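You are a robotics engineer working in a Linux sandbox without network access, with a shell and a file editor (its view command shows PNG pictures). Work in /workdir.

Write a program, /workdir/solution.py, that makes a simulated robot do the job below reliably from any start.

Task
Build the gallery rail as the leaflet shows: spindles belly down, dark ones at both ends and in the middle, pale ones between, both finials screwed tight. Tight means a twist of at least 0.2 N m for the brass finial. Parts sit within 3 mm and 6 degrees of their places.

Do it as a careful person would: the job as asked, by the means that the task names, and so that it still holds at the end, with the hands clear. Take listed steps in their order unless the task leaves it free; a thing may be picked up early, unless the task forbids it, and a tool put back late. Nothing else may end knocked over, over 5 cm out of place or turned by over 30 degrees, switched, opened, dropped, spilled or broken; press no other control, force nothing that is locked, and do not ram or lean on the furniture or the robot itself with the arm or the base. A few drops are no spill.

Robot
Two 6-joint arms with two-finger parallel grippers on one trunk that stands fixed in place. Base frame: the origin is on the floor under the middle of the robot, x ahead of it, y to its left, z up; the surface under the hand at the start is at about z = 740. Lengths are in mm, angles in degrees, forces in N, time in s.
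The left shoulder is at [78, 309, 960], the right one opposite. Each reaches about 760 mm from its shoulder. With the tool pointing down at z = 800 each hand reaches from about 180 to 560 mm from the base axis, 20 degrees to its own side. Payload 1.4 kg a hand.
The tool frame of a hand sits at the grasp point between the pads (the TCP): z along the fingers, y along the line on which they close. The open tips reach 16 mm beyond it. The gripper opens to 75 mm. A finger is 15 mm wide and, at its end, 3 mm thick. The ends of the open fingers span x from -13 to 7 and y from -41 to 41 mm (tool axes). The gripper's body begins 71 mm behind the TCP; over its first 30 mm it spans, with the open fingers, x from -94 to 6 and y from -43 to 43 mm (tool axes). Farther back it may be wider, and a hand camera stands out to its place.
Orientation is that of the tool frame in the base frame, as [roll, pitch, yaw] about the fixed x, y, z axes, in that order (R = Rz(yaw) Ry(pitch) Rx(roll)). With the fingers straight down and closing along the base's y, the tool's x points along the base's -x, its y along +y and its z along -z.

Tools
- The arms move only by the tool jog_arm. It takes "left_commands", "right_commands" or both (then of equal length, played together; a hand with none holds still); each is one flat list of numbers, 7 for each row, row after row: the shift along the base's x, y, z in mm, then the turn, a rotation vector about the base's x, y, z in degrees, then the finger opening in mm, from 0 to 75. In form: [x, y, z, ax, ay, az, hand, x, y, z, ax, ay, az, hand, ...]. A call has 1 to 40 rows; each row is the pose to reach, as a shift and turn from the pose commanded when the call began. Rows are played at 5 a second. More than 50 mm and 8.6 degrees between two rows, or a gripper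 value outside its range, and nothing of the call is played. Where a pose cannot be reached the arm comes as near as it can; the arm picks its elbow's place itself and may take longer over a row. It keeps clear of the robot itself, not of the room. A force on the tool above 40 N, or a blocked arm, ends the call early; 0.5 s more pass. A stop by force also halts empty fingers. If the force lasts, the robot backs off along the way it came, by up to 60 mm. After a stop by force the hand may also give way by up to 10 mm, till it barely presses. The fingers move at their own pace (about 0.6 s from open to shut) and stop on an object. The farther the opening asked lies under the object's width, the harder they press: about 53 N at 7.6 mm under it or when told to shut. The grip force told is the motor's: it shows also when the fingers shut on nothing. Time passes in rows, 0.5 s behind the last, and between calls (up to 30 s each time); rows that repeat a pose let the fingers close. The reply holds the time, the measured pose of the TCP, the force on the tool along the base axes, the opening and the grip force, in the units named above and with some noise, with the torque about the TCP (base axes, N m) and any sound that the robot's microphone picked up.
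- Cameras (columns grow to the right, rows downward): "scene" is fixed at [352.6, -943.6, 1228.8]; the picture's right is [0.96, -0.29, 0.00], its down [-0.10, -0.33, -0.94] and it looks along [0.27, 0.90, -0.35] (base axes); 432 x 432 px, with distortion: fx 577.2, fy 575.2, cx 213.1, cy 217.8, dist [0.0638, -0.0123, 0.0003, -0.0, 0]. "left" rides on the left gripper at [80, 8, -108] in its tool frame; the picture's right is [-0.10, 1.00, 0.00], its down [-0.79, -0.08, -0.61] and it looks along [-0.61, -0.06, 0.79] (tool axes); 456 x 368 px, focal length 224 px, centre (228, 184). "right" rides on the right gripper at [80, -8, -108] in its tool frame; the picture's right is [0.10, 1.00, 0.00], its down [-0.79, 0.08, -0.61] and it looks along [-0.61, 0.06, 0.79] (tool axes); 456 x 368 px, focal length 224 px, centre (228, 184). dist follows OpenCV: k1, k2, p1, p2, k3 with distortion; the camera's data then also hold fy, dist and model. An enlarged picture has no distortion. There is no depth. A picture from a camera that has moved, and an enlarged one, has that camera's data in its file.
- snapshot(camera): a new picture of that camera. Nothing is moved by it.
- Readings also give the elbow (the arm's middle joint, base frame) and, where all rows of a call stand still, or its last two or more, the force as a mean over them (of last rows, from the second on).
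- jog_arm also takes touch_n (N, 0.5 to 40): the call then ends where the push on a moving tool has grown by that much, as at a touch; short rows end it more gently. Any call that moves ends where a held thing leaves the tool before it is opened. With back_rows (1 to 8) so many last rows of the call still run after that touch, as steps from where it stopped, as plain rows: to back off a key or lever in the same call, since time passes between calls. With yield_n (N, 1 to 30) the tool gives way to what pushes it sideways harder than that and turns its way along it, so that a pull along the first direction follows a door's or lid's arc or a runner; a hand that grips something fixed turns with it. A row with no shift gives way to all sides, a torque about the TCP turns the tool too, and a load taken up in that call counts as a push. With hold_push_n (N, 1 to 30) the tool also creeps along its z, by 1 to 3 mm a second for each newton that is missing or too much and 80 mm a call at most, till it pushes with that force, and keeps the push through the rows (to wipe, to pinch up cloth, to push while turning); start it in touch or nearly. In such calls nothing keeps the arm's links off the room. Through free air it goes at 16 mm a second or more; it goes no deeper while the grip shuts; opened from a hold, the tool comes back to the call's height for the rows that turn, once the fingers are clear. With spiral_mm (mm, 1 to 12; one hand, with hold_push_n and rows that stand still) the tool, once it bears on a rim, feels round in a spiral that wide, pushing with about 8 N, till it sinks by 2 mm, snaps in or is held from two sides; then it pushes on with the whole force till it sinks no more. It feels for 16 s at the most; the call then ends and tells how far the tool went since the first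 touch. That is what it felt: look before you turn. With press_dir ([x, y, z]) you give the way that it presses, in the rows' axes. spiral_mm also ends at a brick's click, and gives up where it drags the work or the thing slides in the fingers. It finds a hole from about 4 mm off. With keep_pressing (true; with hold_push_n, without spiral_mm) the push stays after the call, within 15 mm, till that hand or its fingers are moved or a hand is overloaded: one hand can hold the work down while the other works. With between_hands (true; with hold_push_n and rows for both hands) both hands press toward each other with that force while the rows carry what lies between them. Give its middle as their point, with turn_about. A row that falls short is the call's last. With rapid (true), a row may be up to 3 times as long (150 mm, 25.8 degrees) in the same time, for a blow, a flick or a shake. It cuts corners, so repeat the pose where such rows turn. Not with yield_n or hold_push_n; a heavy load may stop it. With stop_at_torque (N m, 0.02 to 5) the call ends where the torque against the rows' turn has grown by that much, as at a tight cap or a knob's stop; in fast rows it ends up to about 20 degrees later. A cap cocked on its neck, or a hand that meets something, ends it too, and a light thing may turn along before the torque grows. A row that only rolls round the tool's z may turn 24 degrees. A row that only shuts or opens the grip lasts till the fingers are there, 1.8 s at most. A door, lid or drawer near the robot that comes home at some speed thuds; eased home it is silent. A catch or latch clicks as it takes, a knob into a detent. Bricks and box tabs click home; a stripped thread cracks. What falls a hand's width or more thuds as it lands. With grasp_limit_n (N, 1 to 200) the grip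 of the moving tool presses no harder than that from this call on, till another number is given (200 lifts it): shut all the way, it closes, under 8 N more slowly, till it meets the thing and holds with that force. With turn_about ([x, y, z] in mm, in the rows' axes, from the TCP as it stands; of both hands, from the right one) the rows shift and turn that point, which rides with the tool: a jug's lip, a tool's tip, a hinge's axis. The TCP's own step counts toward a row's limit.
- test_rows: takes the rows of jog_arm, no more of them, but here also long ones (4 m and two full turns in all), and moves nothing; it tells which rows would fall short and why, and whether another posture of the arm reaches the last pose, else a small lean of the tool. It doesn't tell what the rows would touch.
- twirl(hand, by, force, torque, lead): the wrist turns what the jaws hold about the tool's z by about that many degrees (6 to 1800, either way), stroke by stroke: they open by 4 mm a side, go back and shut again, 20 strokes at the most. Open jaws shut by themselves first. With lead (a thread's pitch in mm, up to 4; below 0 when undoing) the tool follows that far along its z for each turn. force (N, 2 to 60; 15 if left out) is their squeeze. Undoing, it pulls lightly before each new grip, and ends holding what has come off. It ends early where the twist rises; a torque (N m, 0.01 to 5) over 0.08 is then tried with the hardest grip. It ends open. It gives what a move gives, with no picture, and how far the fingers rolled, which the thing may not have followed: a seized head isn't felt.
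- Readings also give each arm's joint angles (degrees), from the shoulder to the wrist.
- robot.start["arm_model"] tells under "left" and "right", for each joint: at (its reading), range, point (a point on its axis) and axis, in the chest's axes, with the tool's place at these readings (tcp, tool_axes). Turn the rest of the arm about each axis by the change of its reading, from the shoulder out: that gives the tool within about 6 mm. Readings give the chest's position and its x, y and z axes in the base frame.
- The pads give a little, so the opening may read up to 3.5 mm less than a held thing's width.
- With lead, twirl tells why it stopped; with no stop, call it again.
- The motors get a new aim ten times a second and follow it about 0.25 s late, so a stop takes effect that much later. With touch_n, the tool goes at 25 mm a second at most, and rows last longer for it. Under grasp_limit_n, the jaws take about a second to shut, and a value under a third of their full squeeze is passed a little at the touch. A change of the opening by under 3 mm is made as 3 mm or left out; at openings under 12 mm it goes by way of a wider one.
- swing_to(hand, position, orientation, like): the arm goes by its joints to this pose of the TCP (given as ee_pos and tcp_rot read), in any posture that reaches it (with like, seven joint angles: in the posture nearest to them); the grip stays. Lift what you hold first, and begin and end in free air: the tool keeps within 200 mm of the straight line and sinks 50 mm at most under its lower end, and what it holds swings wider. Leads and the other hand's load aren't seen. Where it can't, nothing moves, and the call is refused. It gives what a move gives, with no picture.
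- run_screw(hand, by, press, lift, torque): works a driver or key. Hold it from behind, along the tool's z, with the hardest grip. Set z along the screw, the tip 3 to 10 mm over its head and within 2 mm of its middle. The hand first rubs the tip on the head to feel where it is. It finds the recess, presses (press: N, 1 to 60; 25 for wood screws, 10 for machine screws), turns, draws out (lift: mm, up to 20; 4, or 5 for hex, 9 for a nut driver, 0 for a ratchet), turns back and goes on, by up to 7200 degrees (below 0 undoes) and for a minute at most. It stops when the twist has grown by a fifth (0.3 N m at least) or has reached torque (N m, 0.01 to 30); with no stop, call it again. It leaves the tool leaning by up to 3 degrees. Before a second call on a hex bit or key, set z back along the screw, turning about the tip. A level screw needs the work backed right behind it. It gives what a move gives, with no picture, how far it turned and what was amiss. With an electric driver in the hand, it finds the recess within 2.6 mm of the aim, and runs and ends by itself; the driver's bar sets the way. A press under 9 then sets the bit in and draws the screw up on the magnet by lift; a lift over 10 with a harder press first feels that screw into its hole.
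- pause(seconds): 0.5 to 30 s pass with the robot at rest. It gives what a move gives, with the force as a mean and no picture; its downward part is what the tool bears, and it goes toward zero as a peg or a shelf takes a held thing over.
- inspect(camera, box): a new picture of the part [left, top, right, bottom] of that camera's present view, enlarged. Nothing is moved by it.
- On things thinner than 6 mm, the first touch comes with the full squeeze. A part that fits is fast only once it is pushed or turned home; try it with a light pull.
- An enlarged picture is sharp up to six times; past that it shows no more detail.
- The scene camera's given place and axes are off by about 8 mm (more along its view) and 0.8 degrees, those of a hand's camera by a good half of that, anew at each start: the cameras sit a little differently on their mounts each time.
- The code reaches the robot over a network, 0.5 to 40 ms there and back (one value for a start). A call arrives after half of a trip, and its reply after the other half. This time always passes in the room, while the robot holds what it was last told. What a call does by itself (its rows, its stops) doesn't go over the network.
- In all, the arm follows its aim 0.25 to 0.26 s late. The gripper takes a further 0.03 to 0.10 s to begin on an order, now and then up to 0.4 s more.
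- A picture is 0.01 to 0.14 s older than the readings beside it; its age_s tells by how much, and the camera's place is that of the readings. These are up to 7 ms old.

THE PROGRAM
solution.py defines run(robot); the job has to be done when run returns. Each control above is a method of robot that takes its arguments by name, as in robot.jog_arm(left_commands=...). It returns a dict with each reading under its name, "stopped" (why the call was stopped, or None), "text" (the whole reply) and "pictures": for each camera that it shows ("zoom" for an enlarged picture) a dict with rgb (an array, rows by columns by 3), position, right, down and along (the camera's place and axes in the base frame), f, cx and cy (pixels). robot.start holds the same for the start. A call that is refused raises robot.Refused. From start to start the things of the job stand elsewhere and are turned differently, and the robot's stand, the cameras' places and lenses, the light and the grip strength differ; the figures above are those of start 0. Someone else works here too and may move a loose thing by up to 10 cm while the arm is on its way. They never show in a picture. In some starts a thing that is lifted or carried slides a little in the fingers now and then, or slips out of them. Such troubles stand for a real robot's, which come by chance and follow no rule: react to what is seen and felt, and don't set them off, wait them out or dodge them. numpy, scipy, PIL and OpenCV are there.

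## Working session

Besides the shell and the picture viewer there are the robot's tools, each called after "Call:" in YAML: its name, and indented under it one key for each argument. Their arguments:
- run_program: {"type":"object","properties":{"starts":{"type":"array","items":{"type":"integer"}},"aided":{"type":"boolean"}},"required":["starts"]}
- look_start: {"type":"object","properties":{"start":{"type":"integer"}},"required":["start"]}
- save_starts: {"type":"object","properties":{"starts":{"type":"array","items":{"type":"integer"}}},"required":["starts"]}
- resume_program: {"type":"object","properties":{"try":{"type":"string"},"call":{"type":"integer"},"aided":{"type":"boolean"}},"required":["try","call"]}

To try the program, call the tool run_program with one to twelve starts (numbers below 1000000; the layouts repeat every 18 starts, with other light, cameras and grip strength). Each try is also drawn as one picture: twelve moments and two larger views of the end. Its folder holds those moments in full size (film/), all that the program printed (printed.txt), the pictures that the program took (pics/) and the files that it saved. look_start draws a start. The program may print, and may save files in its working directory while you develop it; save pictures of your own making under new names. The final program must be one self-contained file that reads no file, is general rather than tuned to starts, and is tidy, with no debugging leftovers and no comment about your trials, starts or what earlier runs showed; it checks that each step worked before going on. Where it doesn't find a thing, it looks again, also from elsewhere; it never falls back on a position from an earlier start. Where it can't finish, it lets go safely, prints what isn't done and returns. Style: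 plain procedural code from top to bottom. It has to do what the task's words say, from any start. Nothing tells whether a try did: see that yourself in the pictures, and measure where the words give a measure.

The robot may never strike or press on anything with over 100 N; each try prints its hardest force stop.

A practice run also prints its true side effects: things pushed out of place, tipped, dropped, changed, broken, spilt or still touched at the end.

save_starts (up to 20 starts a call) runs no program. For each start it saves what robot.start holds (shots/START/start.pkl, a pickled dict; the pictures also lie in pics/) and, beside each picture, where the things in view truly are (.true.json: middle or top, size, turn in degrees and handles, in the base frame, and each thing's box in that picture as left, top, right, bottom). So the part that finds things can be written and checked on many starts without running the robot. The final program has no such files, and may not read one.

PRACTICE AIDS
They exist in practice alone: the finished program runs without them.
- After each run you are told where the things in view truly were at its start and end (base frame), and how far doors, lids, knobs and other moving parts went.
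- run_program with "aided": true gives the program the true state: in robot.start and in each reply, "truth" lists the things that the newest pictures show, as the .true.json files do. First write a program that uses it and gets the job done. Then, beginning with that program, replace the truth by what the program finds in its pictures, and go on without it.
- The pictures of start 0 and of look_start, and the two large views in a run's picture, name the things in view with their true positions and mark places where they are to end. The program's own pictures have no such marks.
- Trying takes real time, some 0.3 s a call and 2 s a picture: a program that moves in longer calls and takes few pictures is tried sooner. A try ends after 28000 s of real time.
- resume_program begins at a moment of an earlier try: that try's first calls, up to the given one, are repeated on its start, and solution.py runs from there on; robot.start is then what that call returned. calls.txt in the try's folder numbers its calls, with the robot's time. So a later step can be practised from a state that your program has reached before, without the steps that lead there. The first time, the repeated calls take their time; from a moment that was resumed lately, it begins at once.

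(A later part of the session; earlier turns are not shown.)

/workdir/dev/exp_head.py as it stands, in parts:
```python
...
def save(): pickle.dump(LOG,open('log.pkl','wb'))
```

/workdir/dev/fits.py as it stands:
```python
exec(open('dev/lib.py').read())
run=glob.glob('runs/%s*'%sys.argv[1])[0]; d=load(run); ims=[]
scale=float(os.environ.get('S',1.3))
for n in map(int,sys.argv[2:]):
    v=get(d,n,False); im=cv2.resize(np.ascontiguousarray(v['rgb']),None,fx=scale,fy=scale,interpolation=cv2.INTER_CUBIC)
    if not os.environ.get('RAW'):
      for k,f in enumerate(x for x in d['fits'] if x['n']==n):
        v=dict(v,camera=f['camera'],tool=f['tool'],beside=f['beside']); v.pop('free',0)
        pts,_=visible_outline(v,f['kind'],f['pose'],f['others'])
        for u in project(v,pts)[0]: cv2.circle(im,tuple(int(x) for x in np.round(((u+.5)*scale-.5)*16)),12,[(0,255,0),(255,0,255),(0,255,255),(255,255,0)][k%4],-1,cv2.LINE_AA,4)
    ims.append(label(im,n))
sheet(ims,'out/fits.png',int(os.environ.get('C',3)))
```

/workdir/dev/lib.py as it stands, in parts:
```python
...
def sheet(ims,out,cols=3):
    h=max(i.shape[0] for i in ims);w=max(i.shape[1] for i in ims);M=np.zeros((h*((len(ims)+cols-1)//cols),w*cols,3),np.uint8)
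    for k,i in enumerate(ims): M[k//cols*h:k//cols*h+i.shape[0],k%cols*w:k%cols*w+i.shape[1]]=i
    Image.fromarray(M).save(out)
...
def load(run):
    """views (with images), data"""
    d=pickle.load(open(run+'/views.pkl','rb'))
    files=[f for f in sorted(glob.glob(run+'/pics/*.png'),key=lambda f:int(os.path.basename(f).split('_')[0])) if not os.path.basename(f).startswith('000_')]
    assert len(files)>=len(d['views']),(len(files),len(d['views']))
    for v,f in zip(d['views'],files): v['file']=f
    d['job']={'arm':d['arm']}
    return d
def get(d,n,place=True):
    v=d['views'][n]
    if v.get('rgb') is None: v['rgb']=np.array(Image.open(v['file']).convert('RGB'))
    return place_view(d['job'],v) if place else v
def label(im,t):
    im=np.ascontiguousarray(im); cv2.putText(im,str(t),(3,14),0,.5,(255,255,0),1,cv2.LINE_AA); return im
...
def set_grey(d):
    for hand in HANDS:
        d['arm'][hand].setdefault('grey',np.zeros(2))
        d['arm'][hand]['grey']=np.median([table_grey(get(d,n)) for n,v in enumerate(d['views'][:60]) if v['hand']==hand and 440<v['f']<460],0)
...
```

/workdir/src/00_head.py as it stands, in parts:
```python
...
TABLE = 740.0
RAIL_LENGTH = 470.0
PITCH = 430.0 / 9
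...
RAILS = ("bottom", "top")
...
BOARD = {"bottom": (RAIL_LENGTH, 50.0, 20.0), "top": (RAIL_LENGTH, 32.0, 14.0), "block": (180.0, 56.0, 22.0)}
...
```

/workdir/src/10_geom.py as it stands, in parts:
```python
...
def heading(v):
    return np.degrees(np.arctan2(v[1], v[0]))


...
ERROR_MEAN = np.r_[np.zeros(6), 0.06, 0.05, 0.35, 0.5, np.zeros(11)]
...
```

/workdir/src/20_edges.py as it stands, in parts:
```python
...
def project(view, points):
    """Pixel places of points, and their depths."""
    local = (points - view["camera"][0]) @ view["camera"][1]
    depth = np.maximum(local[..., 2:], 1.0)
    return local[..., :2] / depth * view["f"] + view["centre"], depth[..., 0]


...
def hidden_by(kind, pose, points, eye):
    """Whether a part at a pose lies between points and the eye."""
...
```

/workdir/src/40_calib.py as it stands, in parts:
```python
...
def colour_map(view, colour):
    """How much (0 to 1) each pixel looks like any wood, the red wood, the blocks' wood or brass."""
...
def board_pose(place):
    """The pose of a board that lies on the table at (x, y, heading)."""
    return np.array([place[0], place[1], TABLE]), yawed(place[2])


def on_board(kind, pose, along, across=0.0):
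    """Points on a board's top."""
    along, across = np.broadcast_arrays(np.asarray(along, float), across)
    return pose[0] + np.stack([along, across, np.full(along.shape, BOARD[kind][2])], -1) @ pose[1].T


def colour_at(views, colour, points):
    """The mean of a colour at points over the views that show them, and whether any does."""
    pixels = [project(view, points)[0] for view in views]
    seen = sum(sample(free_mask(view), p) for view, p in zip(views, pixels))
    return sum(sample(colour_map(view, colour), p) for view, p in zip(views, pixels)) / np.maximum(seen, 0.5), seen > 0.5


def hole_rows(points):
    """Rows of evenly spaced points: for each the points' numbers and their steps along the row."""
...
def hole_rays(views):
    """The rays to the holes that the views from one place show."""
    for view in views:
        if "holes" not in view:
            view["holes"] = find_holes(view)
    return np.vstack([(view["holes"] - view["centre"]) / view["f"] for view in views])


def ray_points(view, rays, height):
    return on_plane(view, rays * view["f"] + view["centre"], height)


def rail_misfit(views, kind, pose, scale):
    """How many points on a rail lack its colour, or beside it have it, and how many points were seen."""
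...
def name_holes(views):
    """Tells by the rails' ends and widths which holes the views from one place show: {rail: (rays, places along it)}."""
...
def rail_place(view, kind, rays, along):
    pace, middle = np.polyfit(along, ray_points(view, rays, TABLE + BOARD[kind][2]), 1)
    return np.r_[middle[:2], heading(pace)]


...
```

```bash
cd /workdir; for r in 035_start36 035_start38 035_start42; do echo == $r; grep "tighten\|TIGHT\|stop miss" runs/$r/out.txt | cut -c1-420; done; grep -B4 TROUBLE runs/035_start36/out.txt | cut -c1-200 | tail -12;  grep -B3 TROUBLE runs/035_start42/out.txt | cut -c1-200 | head -4; grep -B3 TROUBLE runs/035_start49/out.txt | cut -c1-200 | head -14
```

```text
== 035_start36
[ 2152 c1947 v742]     tighten idle 0.05 53:0.05(-0,-0) 45:0.02(-1,-0) 37:0.00(-0,-0) 29:0.00(-0,-0) 21:0.01(-0,0) 12:-0.03(0,-1) 4:-0.01(-0,0) -3:-0.01(-0,-0) -11:0.02(-0,-0) -20:0.04(-0,-0) -27:0.02(-0,-0) -35:0.01(0,-0) -43:0.02(0,-0) -51:0.04(0,-0) -59:0.03(0,-0) -68:0.00(0,-0) -76:0.01(0,-1) -83:-0.01(1,-0) -92:0.03(0,-1) -100:0.02(0,-0) -108:0.04(-1,0)
[ 2189 c1982 v742]     tighten idle 0.05 53:0.02(-1,-1) 45:0.09(-1,-0) 41:0.06(-1,-0) 33:0.07(-1,-0) 25:0.09(-1,-0) 21:0.04(-1,-1) 13:0.08(-1,-0) 5:0.09(-1,-0) 2:0.08(-1,-1) -6:0.17(-1,-0) -11:0.14(-1,-0) -14:0.13(-1,-0) -18:0.14(-1,-0) -22:0.22(-0,-1) -26:0.15(-1,-0) -30:0.18(-0,-0) -34:0.18(-1,-0) -38:0.19(-0,-0) -42:0.15(-0,-0) -46:0.26(-0,0) -50:0.20(-1,-0) -53:0.21(0,-0) -58:0.21(0,-0) -61:0.20(0,-0) -66:0.21(1,
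[ 2192 c1985 v742] TIGHT turns 6.33
[ 2563 c2202 v781]     tighten idle 0.06 83:-0.03(-1,-0) 75:0.02(-1,-0) 67:0.03(-1,-0) 59:0.00(-1,0) 50:-0.07(-1,-1) 42:0.02(-1,0) 35:-0.01(-2,-0) 27:0.01(-2,-1) 19:0.05(-1,0) 11:-0.01(-1,0) 2:0.03(-1,1) -5:-0.02(-1,0) -13:-0.01(-1,-0) -22:0.00(-1,1) -29:0.03(-0,0) -37:0.02(0,0) -46:0.02(-0,1) -53:-0.02(1,1) -62:-0.04(0,0) -70:0.03(1,-0) -78:-0.02(1,-0)
[ 2598 c2235 v781]     tighten idle 0.06 83:0.03(-1,-0) 75:0.02(-2,-0) 67:0.06(-2,-1) 59:0.05(-2,-1) 51:0.03(-2,-1) 43:0.06(-3,-1) 35:0.07(-2,-1) 27:0.05(-3,-1) 19:0.04(-3,-1) 11:0.13(-3,-1) 7:0.06(-3,-0) -0:0.17(-3,-0) -4:0.16(-2,-1) -8:0.18(-2,-0) -12:0.15(-2,-0) -16:0.18(-2,-0) -20:0.19(-2,1) -24:0.20(-2,0) -28:0.24(-1,1) -32:0.22(-1,0) -36:0.23(-1,-0) -40:0.20(-1,-0) -44:0.20(-1,-0) -48:0.22(-1,0) -52:0.22(-1,0) 
[ 2602 c2238 v781] TIGHT turns 6.36
== 035_start38
[  980 c895 v160]     tighten idle 0.04 52:0.03(-0,1) 44:0.03(-1,0) 36:0.01(-1,1) 28:0.04(-1,1) 20:0.05(-0,1) 12:0.04(-1,1) 4:0.03(-0,1) -4:0.04(-0,0) -12:0.03(-1,-0) -20:0.03(-1,-0) -28:0.00(-1,-1) -36:-0.02(0,0) -44:0.00(1,0) -52:0.09(1,1) -56:0.00(0,0) -64:0.02(1,0) -72:0.02(1,0) -80:-0.03(1,1) -88:0.04(0,0) -96:0.01(1,-1) -104:0.04(2,1) -111:0.05(2,1)
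[ 1009 c921 v160]     tighten idle 0.04 53:0.05(0,0) 45:0.08(0,0) 37:0.11(1,1) 33:0.08(1,-1) 25:0.07(1,0) 17:0.13(1,-1) 13:0.14(0,-0) 9:0.09(1,1) 6:0.11(1,-0) 2:0.12(1,0) -3:0.19(1,0) -6:0.14(1,-0) -10:0.22(1,-0) -14:0.21(1,-0) -18:0.15(1,-0) -22:0.21(1,0) -26:0.17(1,-0) -30:0.24(1,-0) -34:0.21(1,-0) -38:0.26(1,1) -42:0.23(2,-0) -46:0.24(2,-0)
[ 1012 c924 v160] TIGHT turns 6.24
[ 1303 c1111 v170]     tighten idle 0.06 82:-0.01(-1,-1) 75:0.03(-1,-0) 67:-0.04(-1,-1) 59:0.01(-2,-0) 51:-0.03(-2,-1) 43:-0.01(-2,-0) 34:-0.06(-2,-1) 27:0.01(-2,-0) 18:0.04(-2,-0) 11:0.03(-2,1) 3:0.04(-2,-1) -5:-0.01(-2,-0) -13:-0.02(-2,-0) -22:0.01(-1,1) -29:-0.03(-1,-0) -37:0.03(-1,0) -46:0.00(-0,-0) -54:0.00(-0,-0) -61:-0.05(-0,-0) -70:-0.02(-0,-1) -78:-0.01(-0,-1)
[ 1339 c1144 v170]     tighten idle 0.06 83:0.00(-0,0) 75:0.12(-1,1) 70:0.01(-1,-0) 63:0.03(-1,-1) 55:0.09(-1,0) 51:0.04(-1,-1) 43:0.15(-2,-1) 39:0.08(-1,-1) 35:0.07(-1,-1) 27:0.09(-2,-0) 23:0.09(-1,-0) 19:0.15(-2,-0) 15:0.12(-2,-0) 12:0.10(-1,-0) 7:0.08(-2,-0) 4:0.11(-2,-0) -0:0.16(-2,-0) -4:0.16(-1,-0) -8:0.17(-1,-0) -12:0.18(-2,-1) -16:0.15(-2,0) -20:0.17(-1,-0) -24:0.16(-1,0) -28:0.20(-1,-0) -32:0.19(-1,0) -36:0.
[ 1343 c1147 v170] TIGHT turns 6.31
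== 035_start42
--
[ 1791 c1706 v704]     fit sight top v703 share 0.61 n 62 moved [-2.35  2.31  2.48] turn [0.   0.   0.02]
[ 1791 c1706 v704]     fit fit_load finial v702 share 0.65 n 87 moved [-0.21  0.21 -0.07] turn [-0.91 -0.5   0.02]
[ 1794 c1711 v704]     creep 5 True 6 -1.7,8.6,15.1 -0.9,5.2,9.6 -1.5,2.7,6.3 -0.2,1.3,5.9 -0.6,0.1,5.5 -0.7,-0.2,4.8 lag -7.1
[ 1794 c1713 v706]     fit sight top v704 share 0.32 n 36 moved [-0.7  -1.69  1.44] turn [0.   0.   0.01]
[ 1794 c1713 v706] TROUBLE the place for a finial can't be made out @ sight < set_in < fit_part < build < run < run
--
[ 2192 c1985 v742] TIGHT turns 6.33
[ 2192 c1985 v742] CHECKPOINT tight 1985
[ 2192 c1985 v742] > take ('right', 'finial', 'brass', '[ 694.  -360.7  758.2] yaw 23 pitch 45', '->', '[ 329.8 -462.8  758.2] yaw -30 pitch 45', np.float64(23.7))
[ 2212 c1987 v743]     resting look_again finial brass fit 0.00
[ 2212 c1987 v743] TROUBLE a finial isn't where it was @ look_again < take < bring < fit_part < build
[  824 c845 v161]     creep 2 True 10 -9.4,1.8,38.7 -5.5,0.8,31.2 -1.8,0.4,24.8 0.2,0.2,18.2 0.6,-0.6,10.6 0.5,-0.7,6.2 0.2,0.1,5.2 0.7,0.1,4.6 0.2,-0.2,2.5 0.3,-0.3,1.3 lag 3.2
[  825 c846 v161]     fingers {'right': 0} [(array([ 436.2, -159.1,  850.6]), array([-0.4, -0.3, -1.3]), 31.4, 55.1)]
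[  829 c848 v162]     fit look_at_rail top v161 share 0.88 n 69 moved [ 4.52 -0.1   0.  ] turn [0.   0.   0.06]
[  829 c848 v162] TROUBLE the top rail isn't where it was @ look_at_rail < screw_down < build < run < run < <module>
[  147 c120 v63]     resting look_again finial brass fit 0.90
[  150 c122 v64]     fit fit_resting finial v63 share 0.09 n 10 moved [-0.87 -1.09  0.  ] turn [-0.    0.    5.98]
[  150 c122 v64]     resting look_again finial brass fit 0.00
[  150 c122 v64] TROUBLE a finial isn't where it was @ look_again < take < draw_near < build < run
--
[  644 c639 v153]     resting look_again spindle tan fit 0.53
[  645 c641 v154]     fit fit_resting spindle v153 share 0.59 n 137 moved [ 0.29 -0.13  0.  ] turn [0. 0. 0.]
[  645 c641 v154]     resting look_again spindle tan fit 0.39
[  645 c641 v154] TROUBLE a spindle isn't where it was @ look_again < take < bring < fit_part < build
--
[  704 c689 v182] > take ('left', 'spindle', 'tan', '[501.5 318.8 827. ] yaw 0 pitch 25', '->', '[429.6 -41.9 825. ] yaw -45 pitch 25', np.float64(3.4))
[  713 c691 v183]     fit fit_resting spindle v182 share 0.08 n 20 moved [-9.68  7.67  0.  ] turn [0. 0. 0.]
[  713 c691 v183]     resting look_again spindle tan fit 0.18
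[  713 c691 v183] TROUBLE a spindle isn't where it was @ look_again < take < bring < fit_part < build
```

```bash
cd /workdir && S=0.9 C=3 python3 dev/fits.py 035_start36 702 704 742 && cp out/fits.png out/a.png && S=0.9 python3 dev/fits.py 035_start42 160 161 && cp out/fits.png out/b.png && S=0.9 python3 dev/fits.py 035_start49 62 63 152 153 182 && python3 - <<'E'
from PIL import Image
ims=[Image.open('/workdir/out/%s.png'%n) for n in ('a','b','fits')]
M=Image.new('RGB',(max(i.width for i in ims),sum(i.height for i in ims))); y=0
for i in ims: M.paste(i,(0,y)); y+=i.height
M.save('/workdir/out/m.png')
E
```

```text
(no output)
```

View /workdir/out/m.png

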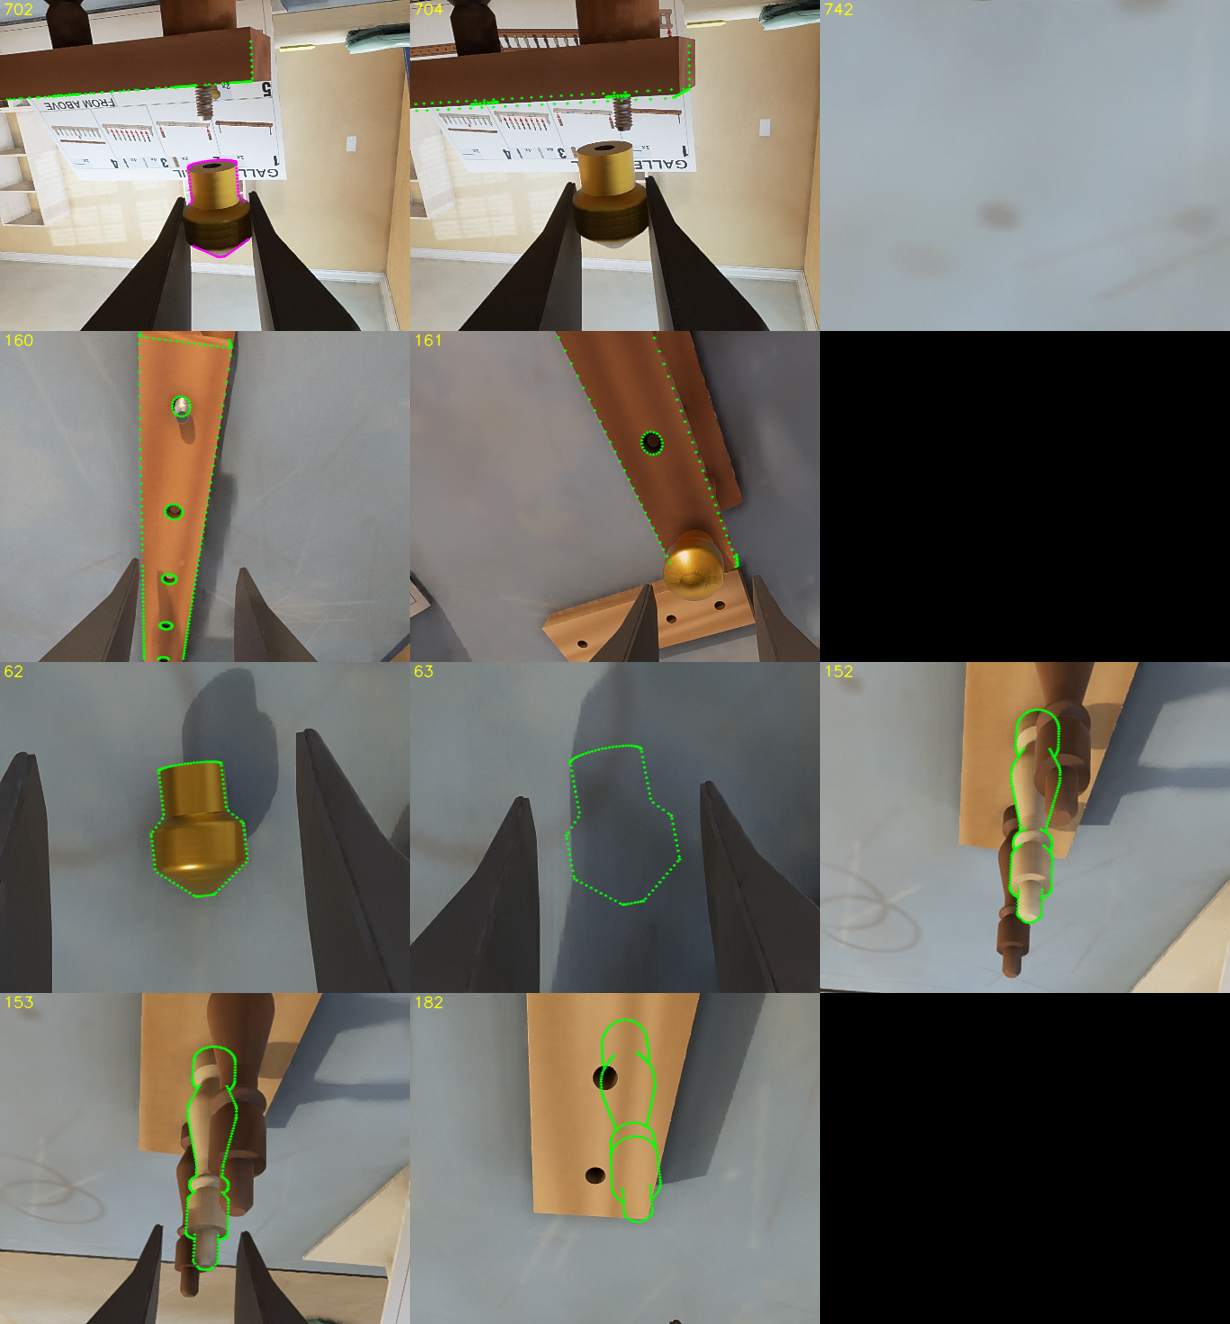

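```bash
cd /workdir && grep "thing spindle\|CHECKPOINT \(stock\|round\)" runs/035_start49/out.txt | head -27 | cut -c1-120; cat > dev/q6.py <<'E'
exec(open('dev/lib.py').read())
d=load('runs/035_start36'); 
for a in d['arm'].values(): a['errors']=ERROR_MEAN.copy()
set_grey(d); print([a['grey'] for a in d['arm'].values()])
V=[n for n,v in enumerate(d['views'][:60]) if 440<v['f']<460]
st=[[get(d,a),get(d,b)] for a,b in zip(V[::2],V[1::2])]
for s in st: print(s[0]['n'],s[0]['hand'],len(hole_rays(s)),{k:len(v[0]) for k,v in name_holes(s).items()},end=' | ')
ims=[]
for s in st[:3]+st[7:10]:
    for v in s:
        im=np.ascontiguousarray(v['rgb']).copy()
        for u in v['holes']: cv2.circle(im,tuple(u.round().astype(int)),7,(0,255,0),1)
        ims.append(cv2.resize(label(im,v['n']),None,fx=.65,fy=.65,interpolation=cv2.INTER_AREA))
sheet(ims,'out/fits.png',4)
E
python3 dev/q6.py
```

```text
[   95 c91 v60]   thing spindle red (array([418.1, 334.8, 750. ]), 'up', 0)  
[   95 c91 v60]   thing spindle red (array([504.4, 317.2, 750. ]), 'up', 0)  
[   95 c91 v60]   thing spindle red (array([ 567.2, -285.6,  750. ]), 'up', 0)  
[   95 c91 v60]   thing spindle red (array([ 655.1, -290.1,  750. ]), 'up', 0)  
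[   95 c91 v60]   thing spindle tan (array([461.3, 326. , 750. ]), 'up', 0)  
[   95 c91 v60]   thing spindle tan (array([547.5, 308.5, 750. ]), 'up', 0)  
[   95 c91 v60]   thing spindle tan (array([ 523.2, -283.4,  750. ]), 'up', 0)  
[   95 c91 v60]   thing spindle tan (array([ 611.1, -287.9,  750. ]), 'up', 0)  
[   95 c91 v60] CHECKPOINT stock 91
[  205 c168 v92]   thing spindle red (array([417.5, 334.1, 750. ]), 'up', 0) UNSEEN 
[  205 c168 v92]   thing spindle red (array([503.7, 316.5, 750. ]), 'up', 0) UNSEEN 
[  205 c168 v92]   thing spindle red (array([417.5, 334.1, 750. ]), 'up', 0)  
[  205 c168 v92]   thing spindle red (array([503.7, 316.5, 750. ]), 'up', 0)  
[  205 c168 v92]   thing spindle tan (array([460.6, 325.3, 750. ]), 'up', 0)  
[  205 c168 v92]   thing spindle tan (array([546.8, 307.8, 750. ]), 'up', 0)  
[  205 c168 v92]   thing spindle tan (array([ 611.1, -287.7,  750. ]), 'up', 0)  
[  205 c168 v92]   thing spindle tan (array([ 523.2, -283.2,  750. ]), 'up', 0)  
[  205 c168 v92] CHECKPOINT round 168
[  704 c689 v182]   thing spindle red (array([ 654.4, -290.4,  750. ]), 'up', 0)  
[  704 c689 v182]   thing spindle red (array([ 566.6, -285.9,  750. ]), 'up', 0)  
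[  704 c689 v182]   thing spindle red (array([428.9, 197. , 748. ]), 'up', -15)  done
[  704 c689 v182]   thing spindle red (array([429.4,  53.6, 748. ]), 'up', -30)  done
[  704 c689 v182]   thing spindle tan (array([429.1, 149.2, 748. ]), 'up', -15)  done
[  704 c689 v182]   thing spindle tan (array([429.2, 101.4, 748. ]), 'up', -30)  done
[  704 c689 v182]   thing spindle tan (array([501.5, 318.8, 750. ]), 'up', 0)  
[  704 c689 v182]   thing spindle tan (array([429.8, -89.7, 748. ]), 'up', 30)  done
[  704 c689 v182] CHECKPOINT round 689
[array([-0.04, -0.05], dtype=float32), array([-0.04, -0.04], dtype=float32)]
2 left 23 {'top': 9} | 4 left 1 {} | 6 left 1 {} | 8 left 14 {'top': 5} | 10 left 19 {'top': 8} | 12 left 5 {} | 14 left 11 {'top': 4} | 16 left 12 {} | 20 left 4 {} | 24 left 20 {'top': 9} | 26 left 19 {'top': 10} | 28 left 11 {'top': 6} | 32 right 19 {} | 34 right 3 {} | 36 right 0 {} | 38 right 13 {'top': 5} | 40 right 18 {'top': 8} | 42 right 5 {} | 44 right 10 {'top': 4} | 46 right 10 {} | 50 right 7 {} | 54 right 17 {'top': 8} | 56 right 11 {'top': 5} | 58 right 10 {'top': 7} | 
```

View /workdir/out/fits.png

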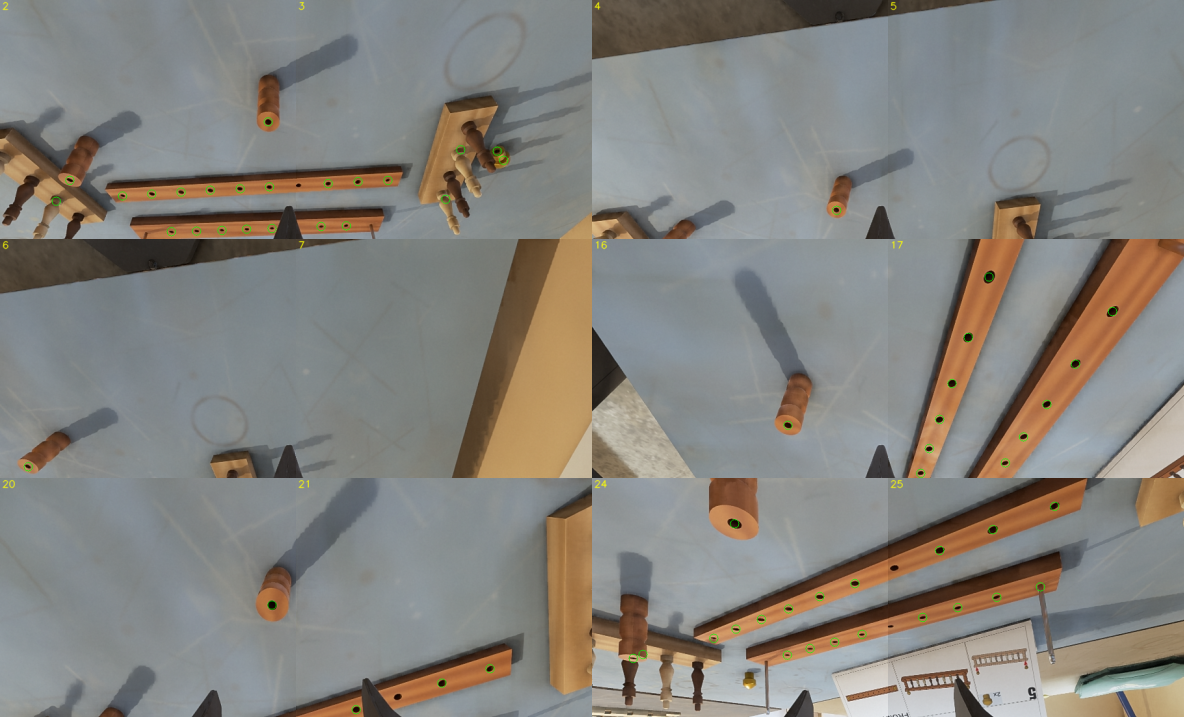

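```bash
cd /workdir && cat > dev/q6.py <<'E'
exec(open('dev/lib.py').read())
d=load('runs/035_start36'); print({h:a['errors'].round(1) for h,a in d['arm'].items()})
set_grey(d)
V=[n for n,v in enumerate(d['views'][:60]) if 440<v['f']<460]
st=[[get(d,a),get(d,b)] for a,b in zip(V[::2],V[1::2])]
for s in st:
    rays=hole_rays(s); points=ray_points(s[0],rays,TABLE+16)
    for members, steps in hole_rows(points):
        pace, origin = np.polyfit(steps, points[members], 1)
        if pace[1] < 0: pace, steps = -pace, -steps
        guesses = []
        for kind, middle in itertools.product(RAILS, np.arange(steps.max() - 5.5, steps.min() + 5.6)):
            pose = board_pose(np.r_[(origin + middle * pace)[:2], heading(pace)])
            misfit, seen = rail_misfit(s, kind, pose, np.linalg.norm(pace) / PITCH)
            guesses.append((round(misfit + 4 * (np.abs(steps - middle) > 5).sum(),1), int(seen), kind))
        guesses.sort(); print(s[0]['n'],len(members),'x %.0f'%points[members][:,0].mean(),[(float(a),b,c) for a,b,c in guesses[:2]])
ims=[]
for s in (st[0],st[4],st[9]):
    for v in s: ims+=[v['rgb'],np.dstack([colour_map(v,'red')*255,colour_map(v,'tan')*255,colour_map(v,'brass')*255]).astype(np.uint8)]
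sheet([cv2.resize(i,None,fx=.65,fy=.65,interpolation=cv2.INTER_AREA) for i in ims],'out/fits.png',4)
E
python3 dev/q6.py
```

```text
{'left': array([ 0. ,  0.3, -0. ,  0.5, -1.3, -2.1,  0. ,  0. ,  0.4,  0.4, -3.6,  0.4, -2.7,  0.1, -1.1,  1.4,  0.9, -5. , -0.1,  0.6, -0.3]), 'right': array([-0.1, -0.5,  0.3,  3.3,  0.9,  1. ,  0. ,  0. ,  0.4,  0.5,  3.6, -0.4, -5.7, -0.2, -0.6, -2.8,  0.7, -9.9, -0.1, -0.1,  0.1])}
2 9 x 543 [(1.8, 160, 'top'), (22.3, 156, 'top')]
2 6 x 655 [(17.5, 105, 'bottom'), (24.7, 100, 'bottom')]
8 5 x 554 [(1.8, 85, 'top'), (9.6, 98, 'top')]
8 6 x 661 [(25.9, 80, 'bottom'), (25.9, 94, 'bottom')]
10 8 x 548 [(1.5, 129, 'top'), (11.4, 110, 'top')]
10 8 x 655 [(32.5, 151, 'bottom'), (35.3, 152, 'top')]
14 4 x 557 [(0.0, 73, 'top'), (7.6, 87, 'top')]
16 6 x 549 [(3.7, 76, 'top'), (3.7, 77, 'top')]
16 5 x 663 [(3.6, 73, 'bottom'), (3.6, 73, 'bottom')]
20 4 x 556 [(0.0, 61, 'top'), (7.2, 67, 'top')]
24 9 x 543 [(4.0, 153, 'top'), (16.8, 138, 'top')]
24 7 x 659 [(34.7, 159, 'bottom'), (34.7, 160, 'top')]
26 10 x 545 [(14.7, 146, 'top'), (20.1, 132, 'top')]
26 8 x 659 [(32.6, 140, 'bottom'), (34.4, 152, 'top')]
28 6 x 549 [(0.1, 104, 'top'), (7.0, 114, 'top')]
32 11 x 541 [(25.3, 158, 'top'), (51.9, 160, 'bottom')]
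38 5 x 534 [(1.2, 83, 'top'), (5.9, 96, 'top')]
38 6 x 650 [(26.4, 114, 'bottom'), (26.8, 101, 'bottom')]
40 8 x 540 [(0.0, 128, 'top'), (10.1, 140, 'top')]
40 8 x 656 [(27.6, 157, 'bottom'), (34.0, 159, 'top')]
44 4 x 532 [(0.2, 66, 'top'), (8.5, 78, 'top')]
46 5 x 646 [(0.0, 68, 'bottom'), (0.0, 72, 'bottom')]
46 5 x 540 [(0.0, 72, 'top'), (0.0, 72, 'top')]
54 8 x 540 [(0.0, 151, 'top'), (13.6, 138, 'top')]
54 6 x 654 [(34.0, 158, 'bottom'), (34.0, 158, 'top')]
56 4 x 644 [(15.4, 109, 'bottom'), (19.0, 97, 'bottom')]
56 5 x 538 [(0.4, 137, 'top'), (6.0, 105, 'top')]
58 8 x 535 [(11.8, 118, 'top'), (16.8, 130, 'top')]
```

View /workdir/out/fits.png

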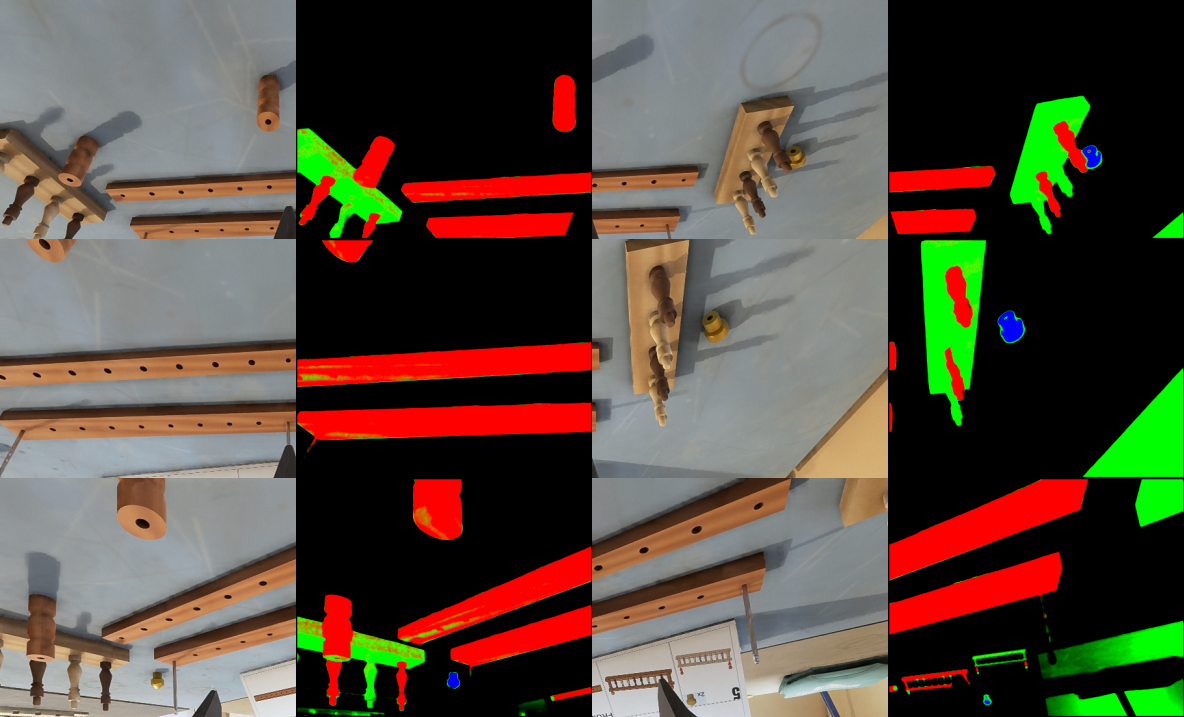

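```bash
cd /workdir && cat > dev/q7.py <<'E'
exec(open('dev/lib.py').read())
def rail_misfit(views, kind, pose, scale):
    half, centre = BOARD[kind][1] / 2, on_board(kind, pose, 0)
    eye = centre + (views[0]["camera"][0] - centre) / scale
    along, across = (a.ravel() for a in np.meshgrid(np.arange(-273, 274, 14.0), [-half - 6, -half + 4, half - 4, half + 6]))
    inside = (np.abs(along) < RAIL_LENGTH / 2) & (np.abs(across) < half)
    rays = on_board(kind, pose, along) - eye
    across = across + np.sign(across) * B * np.linalg.norm(rays, axis=1) ** 2 / np.linalg.norm(np.cross(rays, pose[1][:, 1]), axis=1) / views[0]["f"]
    points = on_board(kind, pose, along, across)
    flank = hidden_by(kind, pose, eye + (points - eye) * (eye[2] - TABLE) / (eye[2] - centre[2]), eye) & ~inside
    wood, seen = colour_at(views, "red", centre + (points - centre) * scale)
    return (np.abs(wood - inside) * (seen & ~flank)).sum(), seen.sum()
for run in sorted(glob.glob('runs/011_*'))+sorted(glob.glob('runs/03[45]*')):
    d=load(run)
    for a in d['arm'].values(): a['errors']=ERROR_MEAN.copy()
    set_grey(d)
    V=[n for n,v in enumerate(d['views'][:60]) if 440<v['f']<460]
    st=[[get(d,a),get(d,b)] for a,b in zip(V[::2],V[1::2])]
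    out=[]
    for B in (0,1,1.5,2,3):
        N=[name_holes(s) for s in st]; res=[]
        P={k:np.array([rail_place(s[0],k,*n[k]) for s,n in zip(st,N) if k in n]).reshape(-1,3) for k in RAILS}
        for k in RAILS:
            bad=(np.abs(P[k][:,:2]-np.median(P[k][:,:2],0))>[55,40]).any(1).sum() if len(P[k]) else 0
            res.append('%d(%d)'%(len(P[k]),bad))
        out.append('/'.join(res))
    print(run,*out,sep='  ')
E
python3 dev/q7.py
```

```text
runs/011_start18  1(0)/12(0)  0(0)/11(0)  0(0)/11(0)  0(0)/11(0)  0(0)/11(2)
runs/011_start19  2(0)/11(0)  1(0)/11(0)  0(0)/11(0)  0(0)/11(0)  0(0)/11(0)
runs/011_start20  5(0)/15(0)  0(0)/15(0)  0(0)/15(0)  0(0)/15(0)  0(0)/17(1)
runs/011_start21  7(0)/14(0)  5(0)/14(0)  1(0)/14(0)  0(0)/13(0)  0(0)/14(2)
runs/011_start24  5(0)/13(0)  2(0)/13(0)  0(0)/13(0)  0(0)/13(0)  0(0)/14(1)
runs/011_start26  5(0)/15(0)  3(0)/15(0)  1(0)/15(0)  1(0)/15(0)  0(0)/15(0)
runs/011_start27  3(0)/13(0)  1(0)/12(0)  0(0)/12(0)  0(0)/12(0)  0(0)/12(0)
runs/011_start28  5(0)/12(0)  2(0)/12(0)  0(0)/12(0)  0(0)/13(1)  0(0)/13(1)
runs/011_start29  3(0)/13(0)  2(2)/13(0)  2(2)/13(0)  0(0)/13(0)  0(0)/12(0)
runs/011_start30  7(0)/12(0)  3(0)/12(0)  1(0)/12(0)  0(0)/13(0)  0(0)/13(0)
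runs/034_start4  8(0)/10(2)  4(0)/11(2)  1(0)/11(2)  1(0)/12(2)  1(0)/12(2)
runs/034_start7  0(0)/12(0)  0(0)/12(0)  0(0)/12(0)  0(0)/12(0)  0(0)/13(4)
runs/035_start36  0(0)/13(0)  1(0)/13(0)  1(0)/13(0)  1(0)/13(0)  0(0)/13(2)
runs/035_start38  6(0)/15(0)  0(0)/15(0)  1(0)/15(0)  1(0)/15(0)  1(0)/13(0)
runs/035_start42  6(0)/14(0)  1(0)/13(0)  1(0)/13(0)  0(0)/13(0)  0(0)/13(0)
runs/035_start49  6(0)/13(0)  2(0)/15(0)  0(0)/15(0)  0(0)/15(0)  0(0)/14(0)
```

```bash
cd /workdir && cat > dev/q6.py <<'E'
exec(open('dev/lib.py').read())
d=load('runs/035_start36'); set_grey(d)
s=[get(d,10),get(d,11)]
rays=hole_rays(s); points=ray_points(s[0],rays,TABLE+16)
im=cv2.resize(np.ascontiguousarray(s[0]['rgb']),None,fx=2.5,fy=2.5,interpolation=cv2.INTER_CUBIC)
for members, steps in hole_rows(points):
    pace, origin = np.polyfit(steps, points[members], 1)
    if pace[1] < 0: pace, steps = -pace, -steps
    kind='bottom' if points[members][0,0]>600 else 'top'; scale=np.linalg.norm(pace)/PITCH; print(kind,scale,steps)
    pose = board_pose(np.r_[(origin + (steps.min()+3.5) * pace)[:2], heading(pace)])
    half, centre = BOARD[kind][1] / 2, on_board(kind, pose, 0)
    along, across = (a.ravel() for a in np.meshgrid(np.arange(-273, 274, 14.0), [-half - 6, -half + 4, half - 4, half + 6]))
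    P=centre+(on_board(kind, pose, along, across)-centre)*scale
    for u in project(s[0],P)[0]: cv2.circle(im,tuple(int(x) for x in np.round(((u+.5)*2.5-.5)*16)),24,(0,255,0),-1,cv2.LINE_AA,4)
sheet([im[380:820]],'out/fits.png',1)
E
python3 dev/q6.py
```

```text
top 0.9923718966429796 [ 0 -1 -2 -3 -4 -5 -6 -7]
bottom 1.0101309899133677 [ 0 -1 -2 -3 -4 -5 -6 -7]
```

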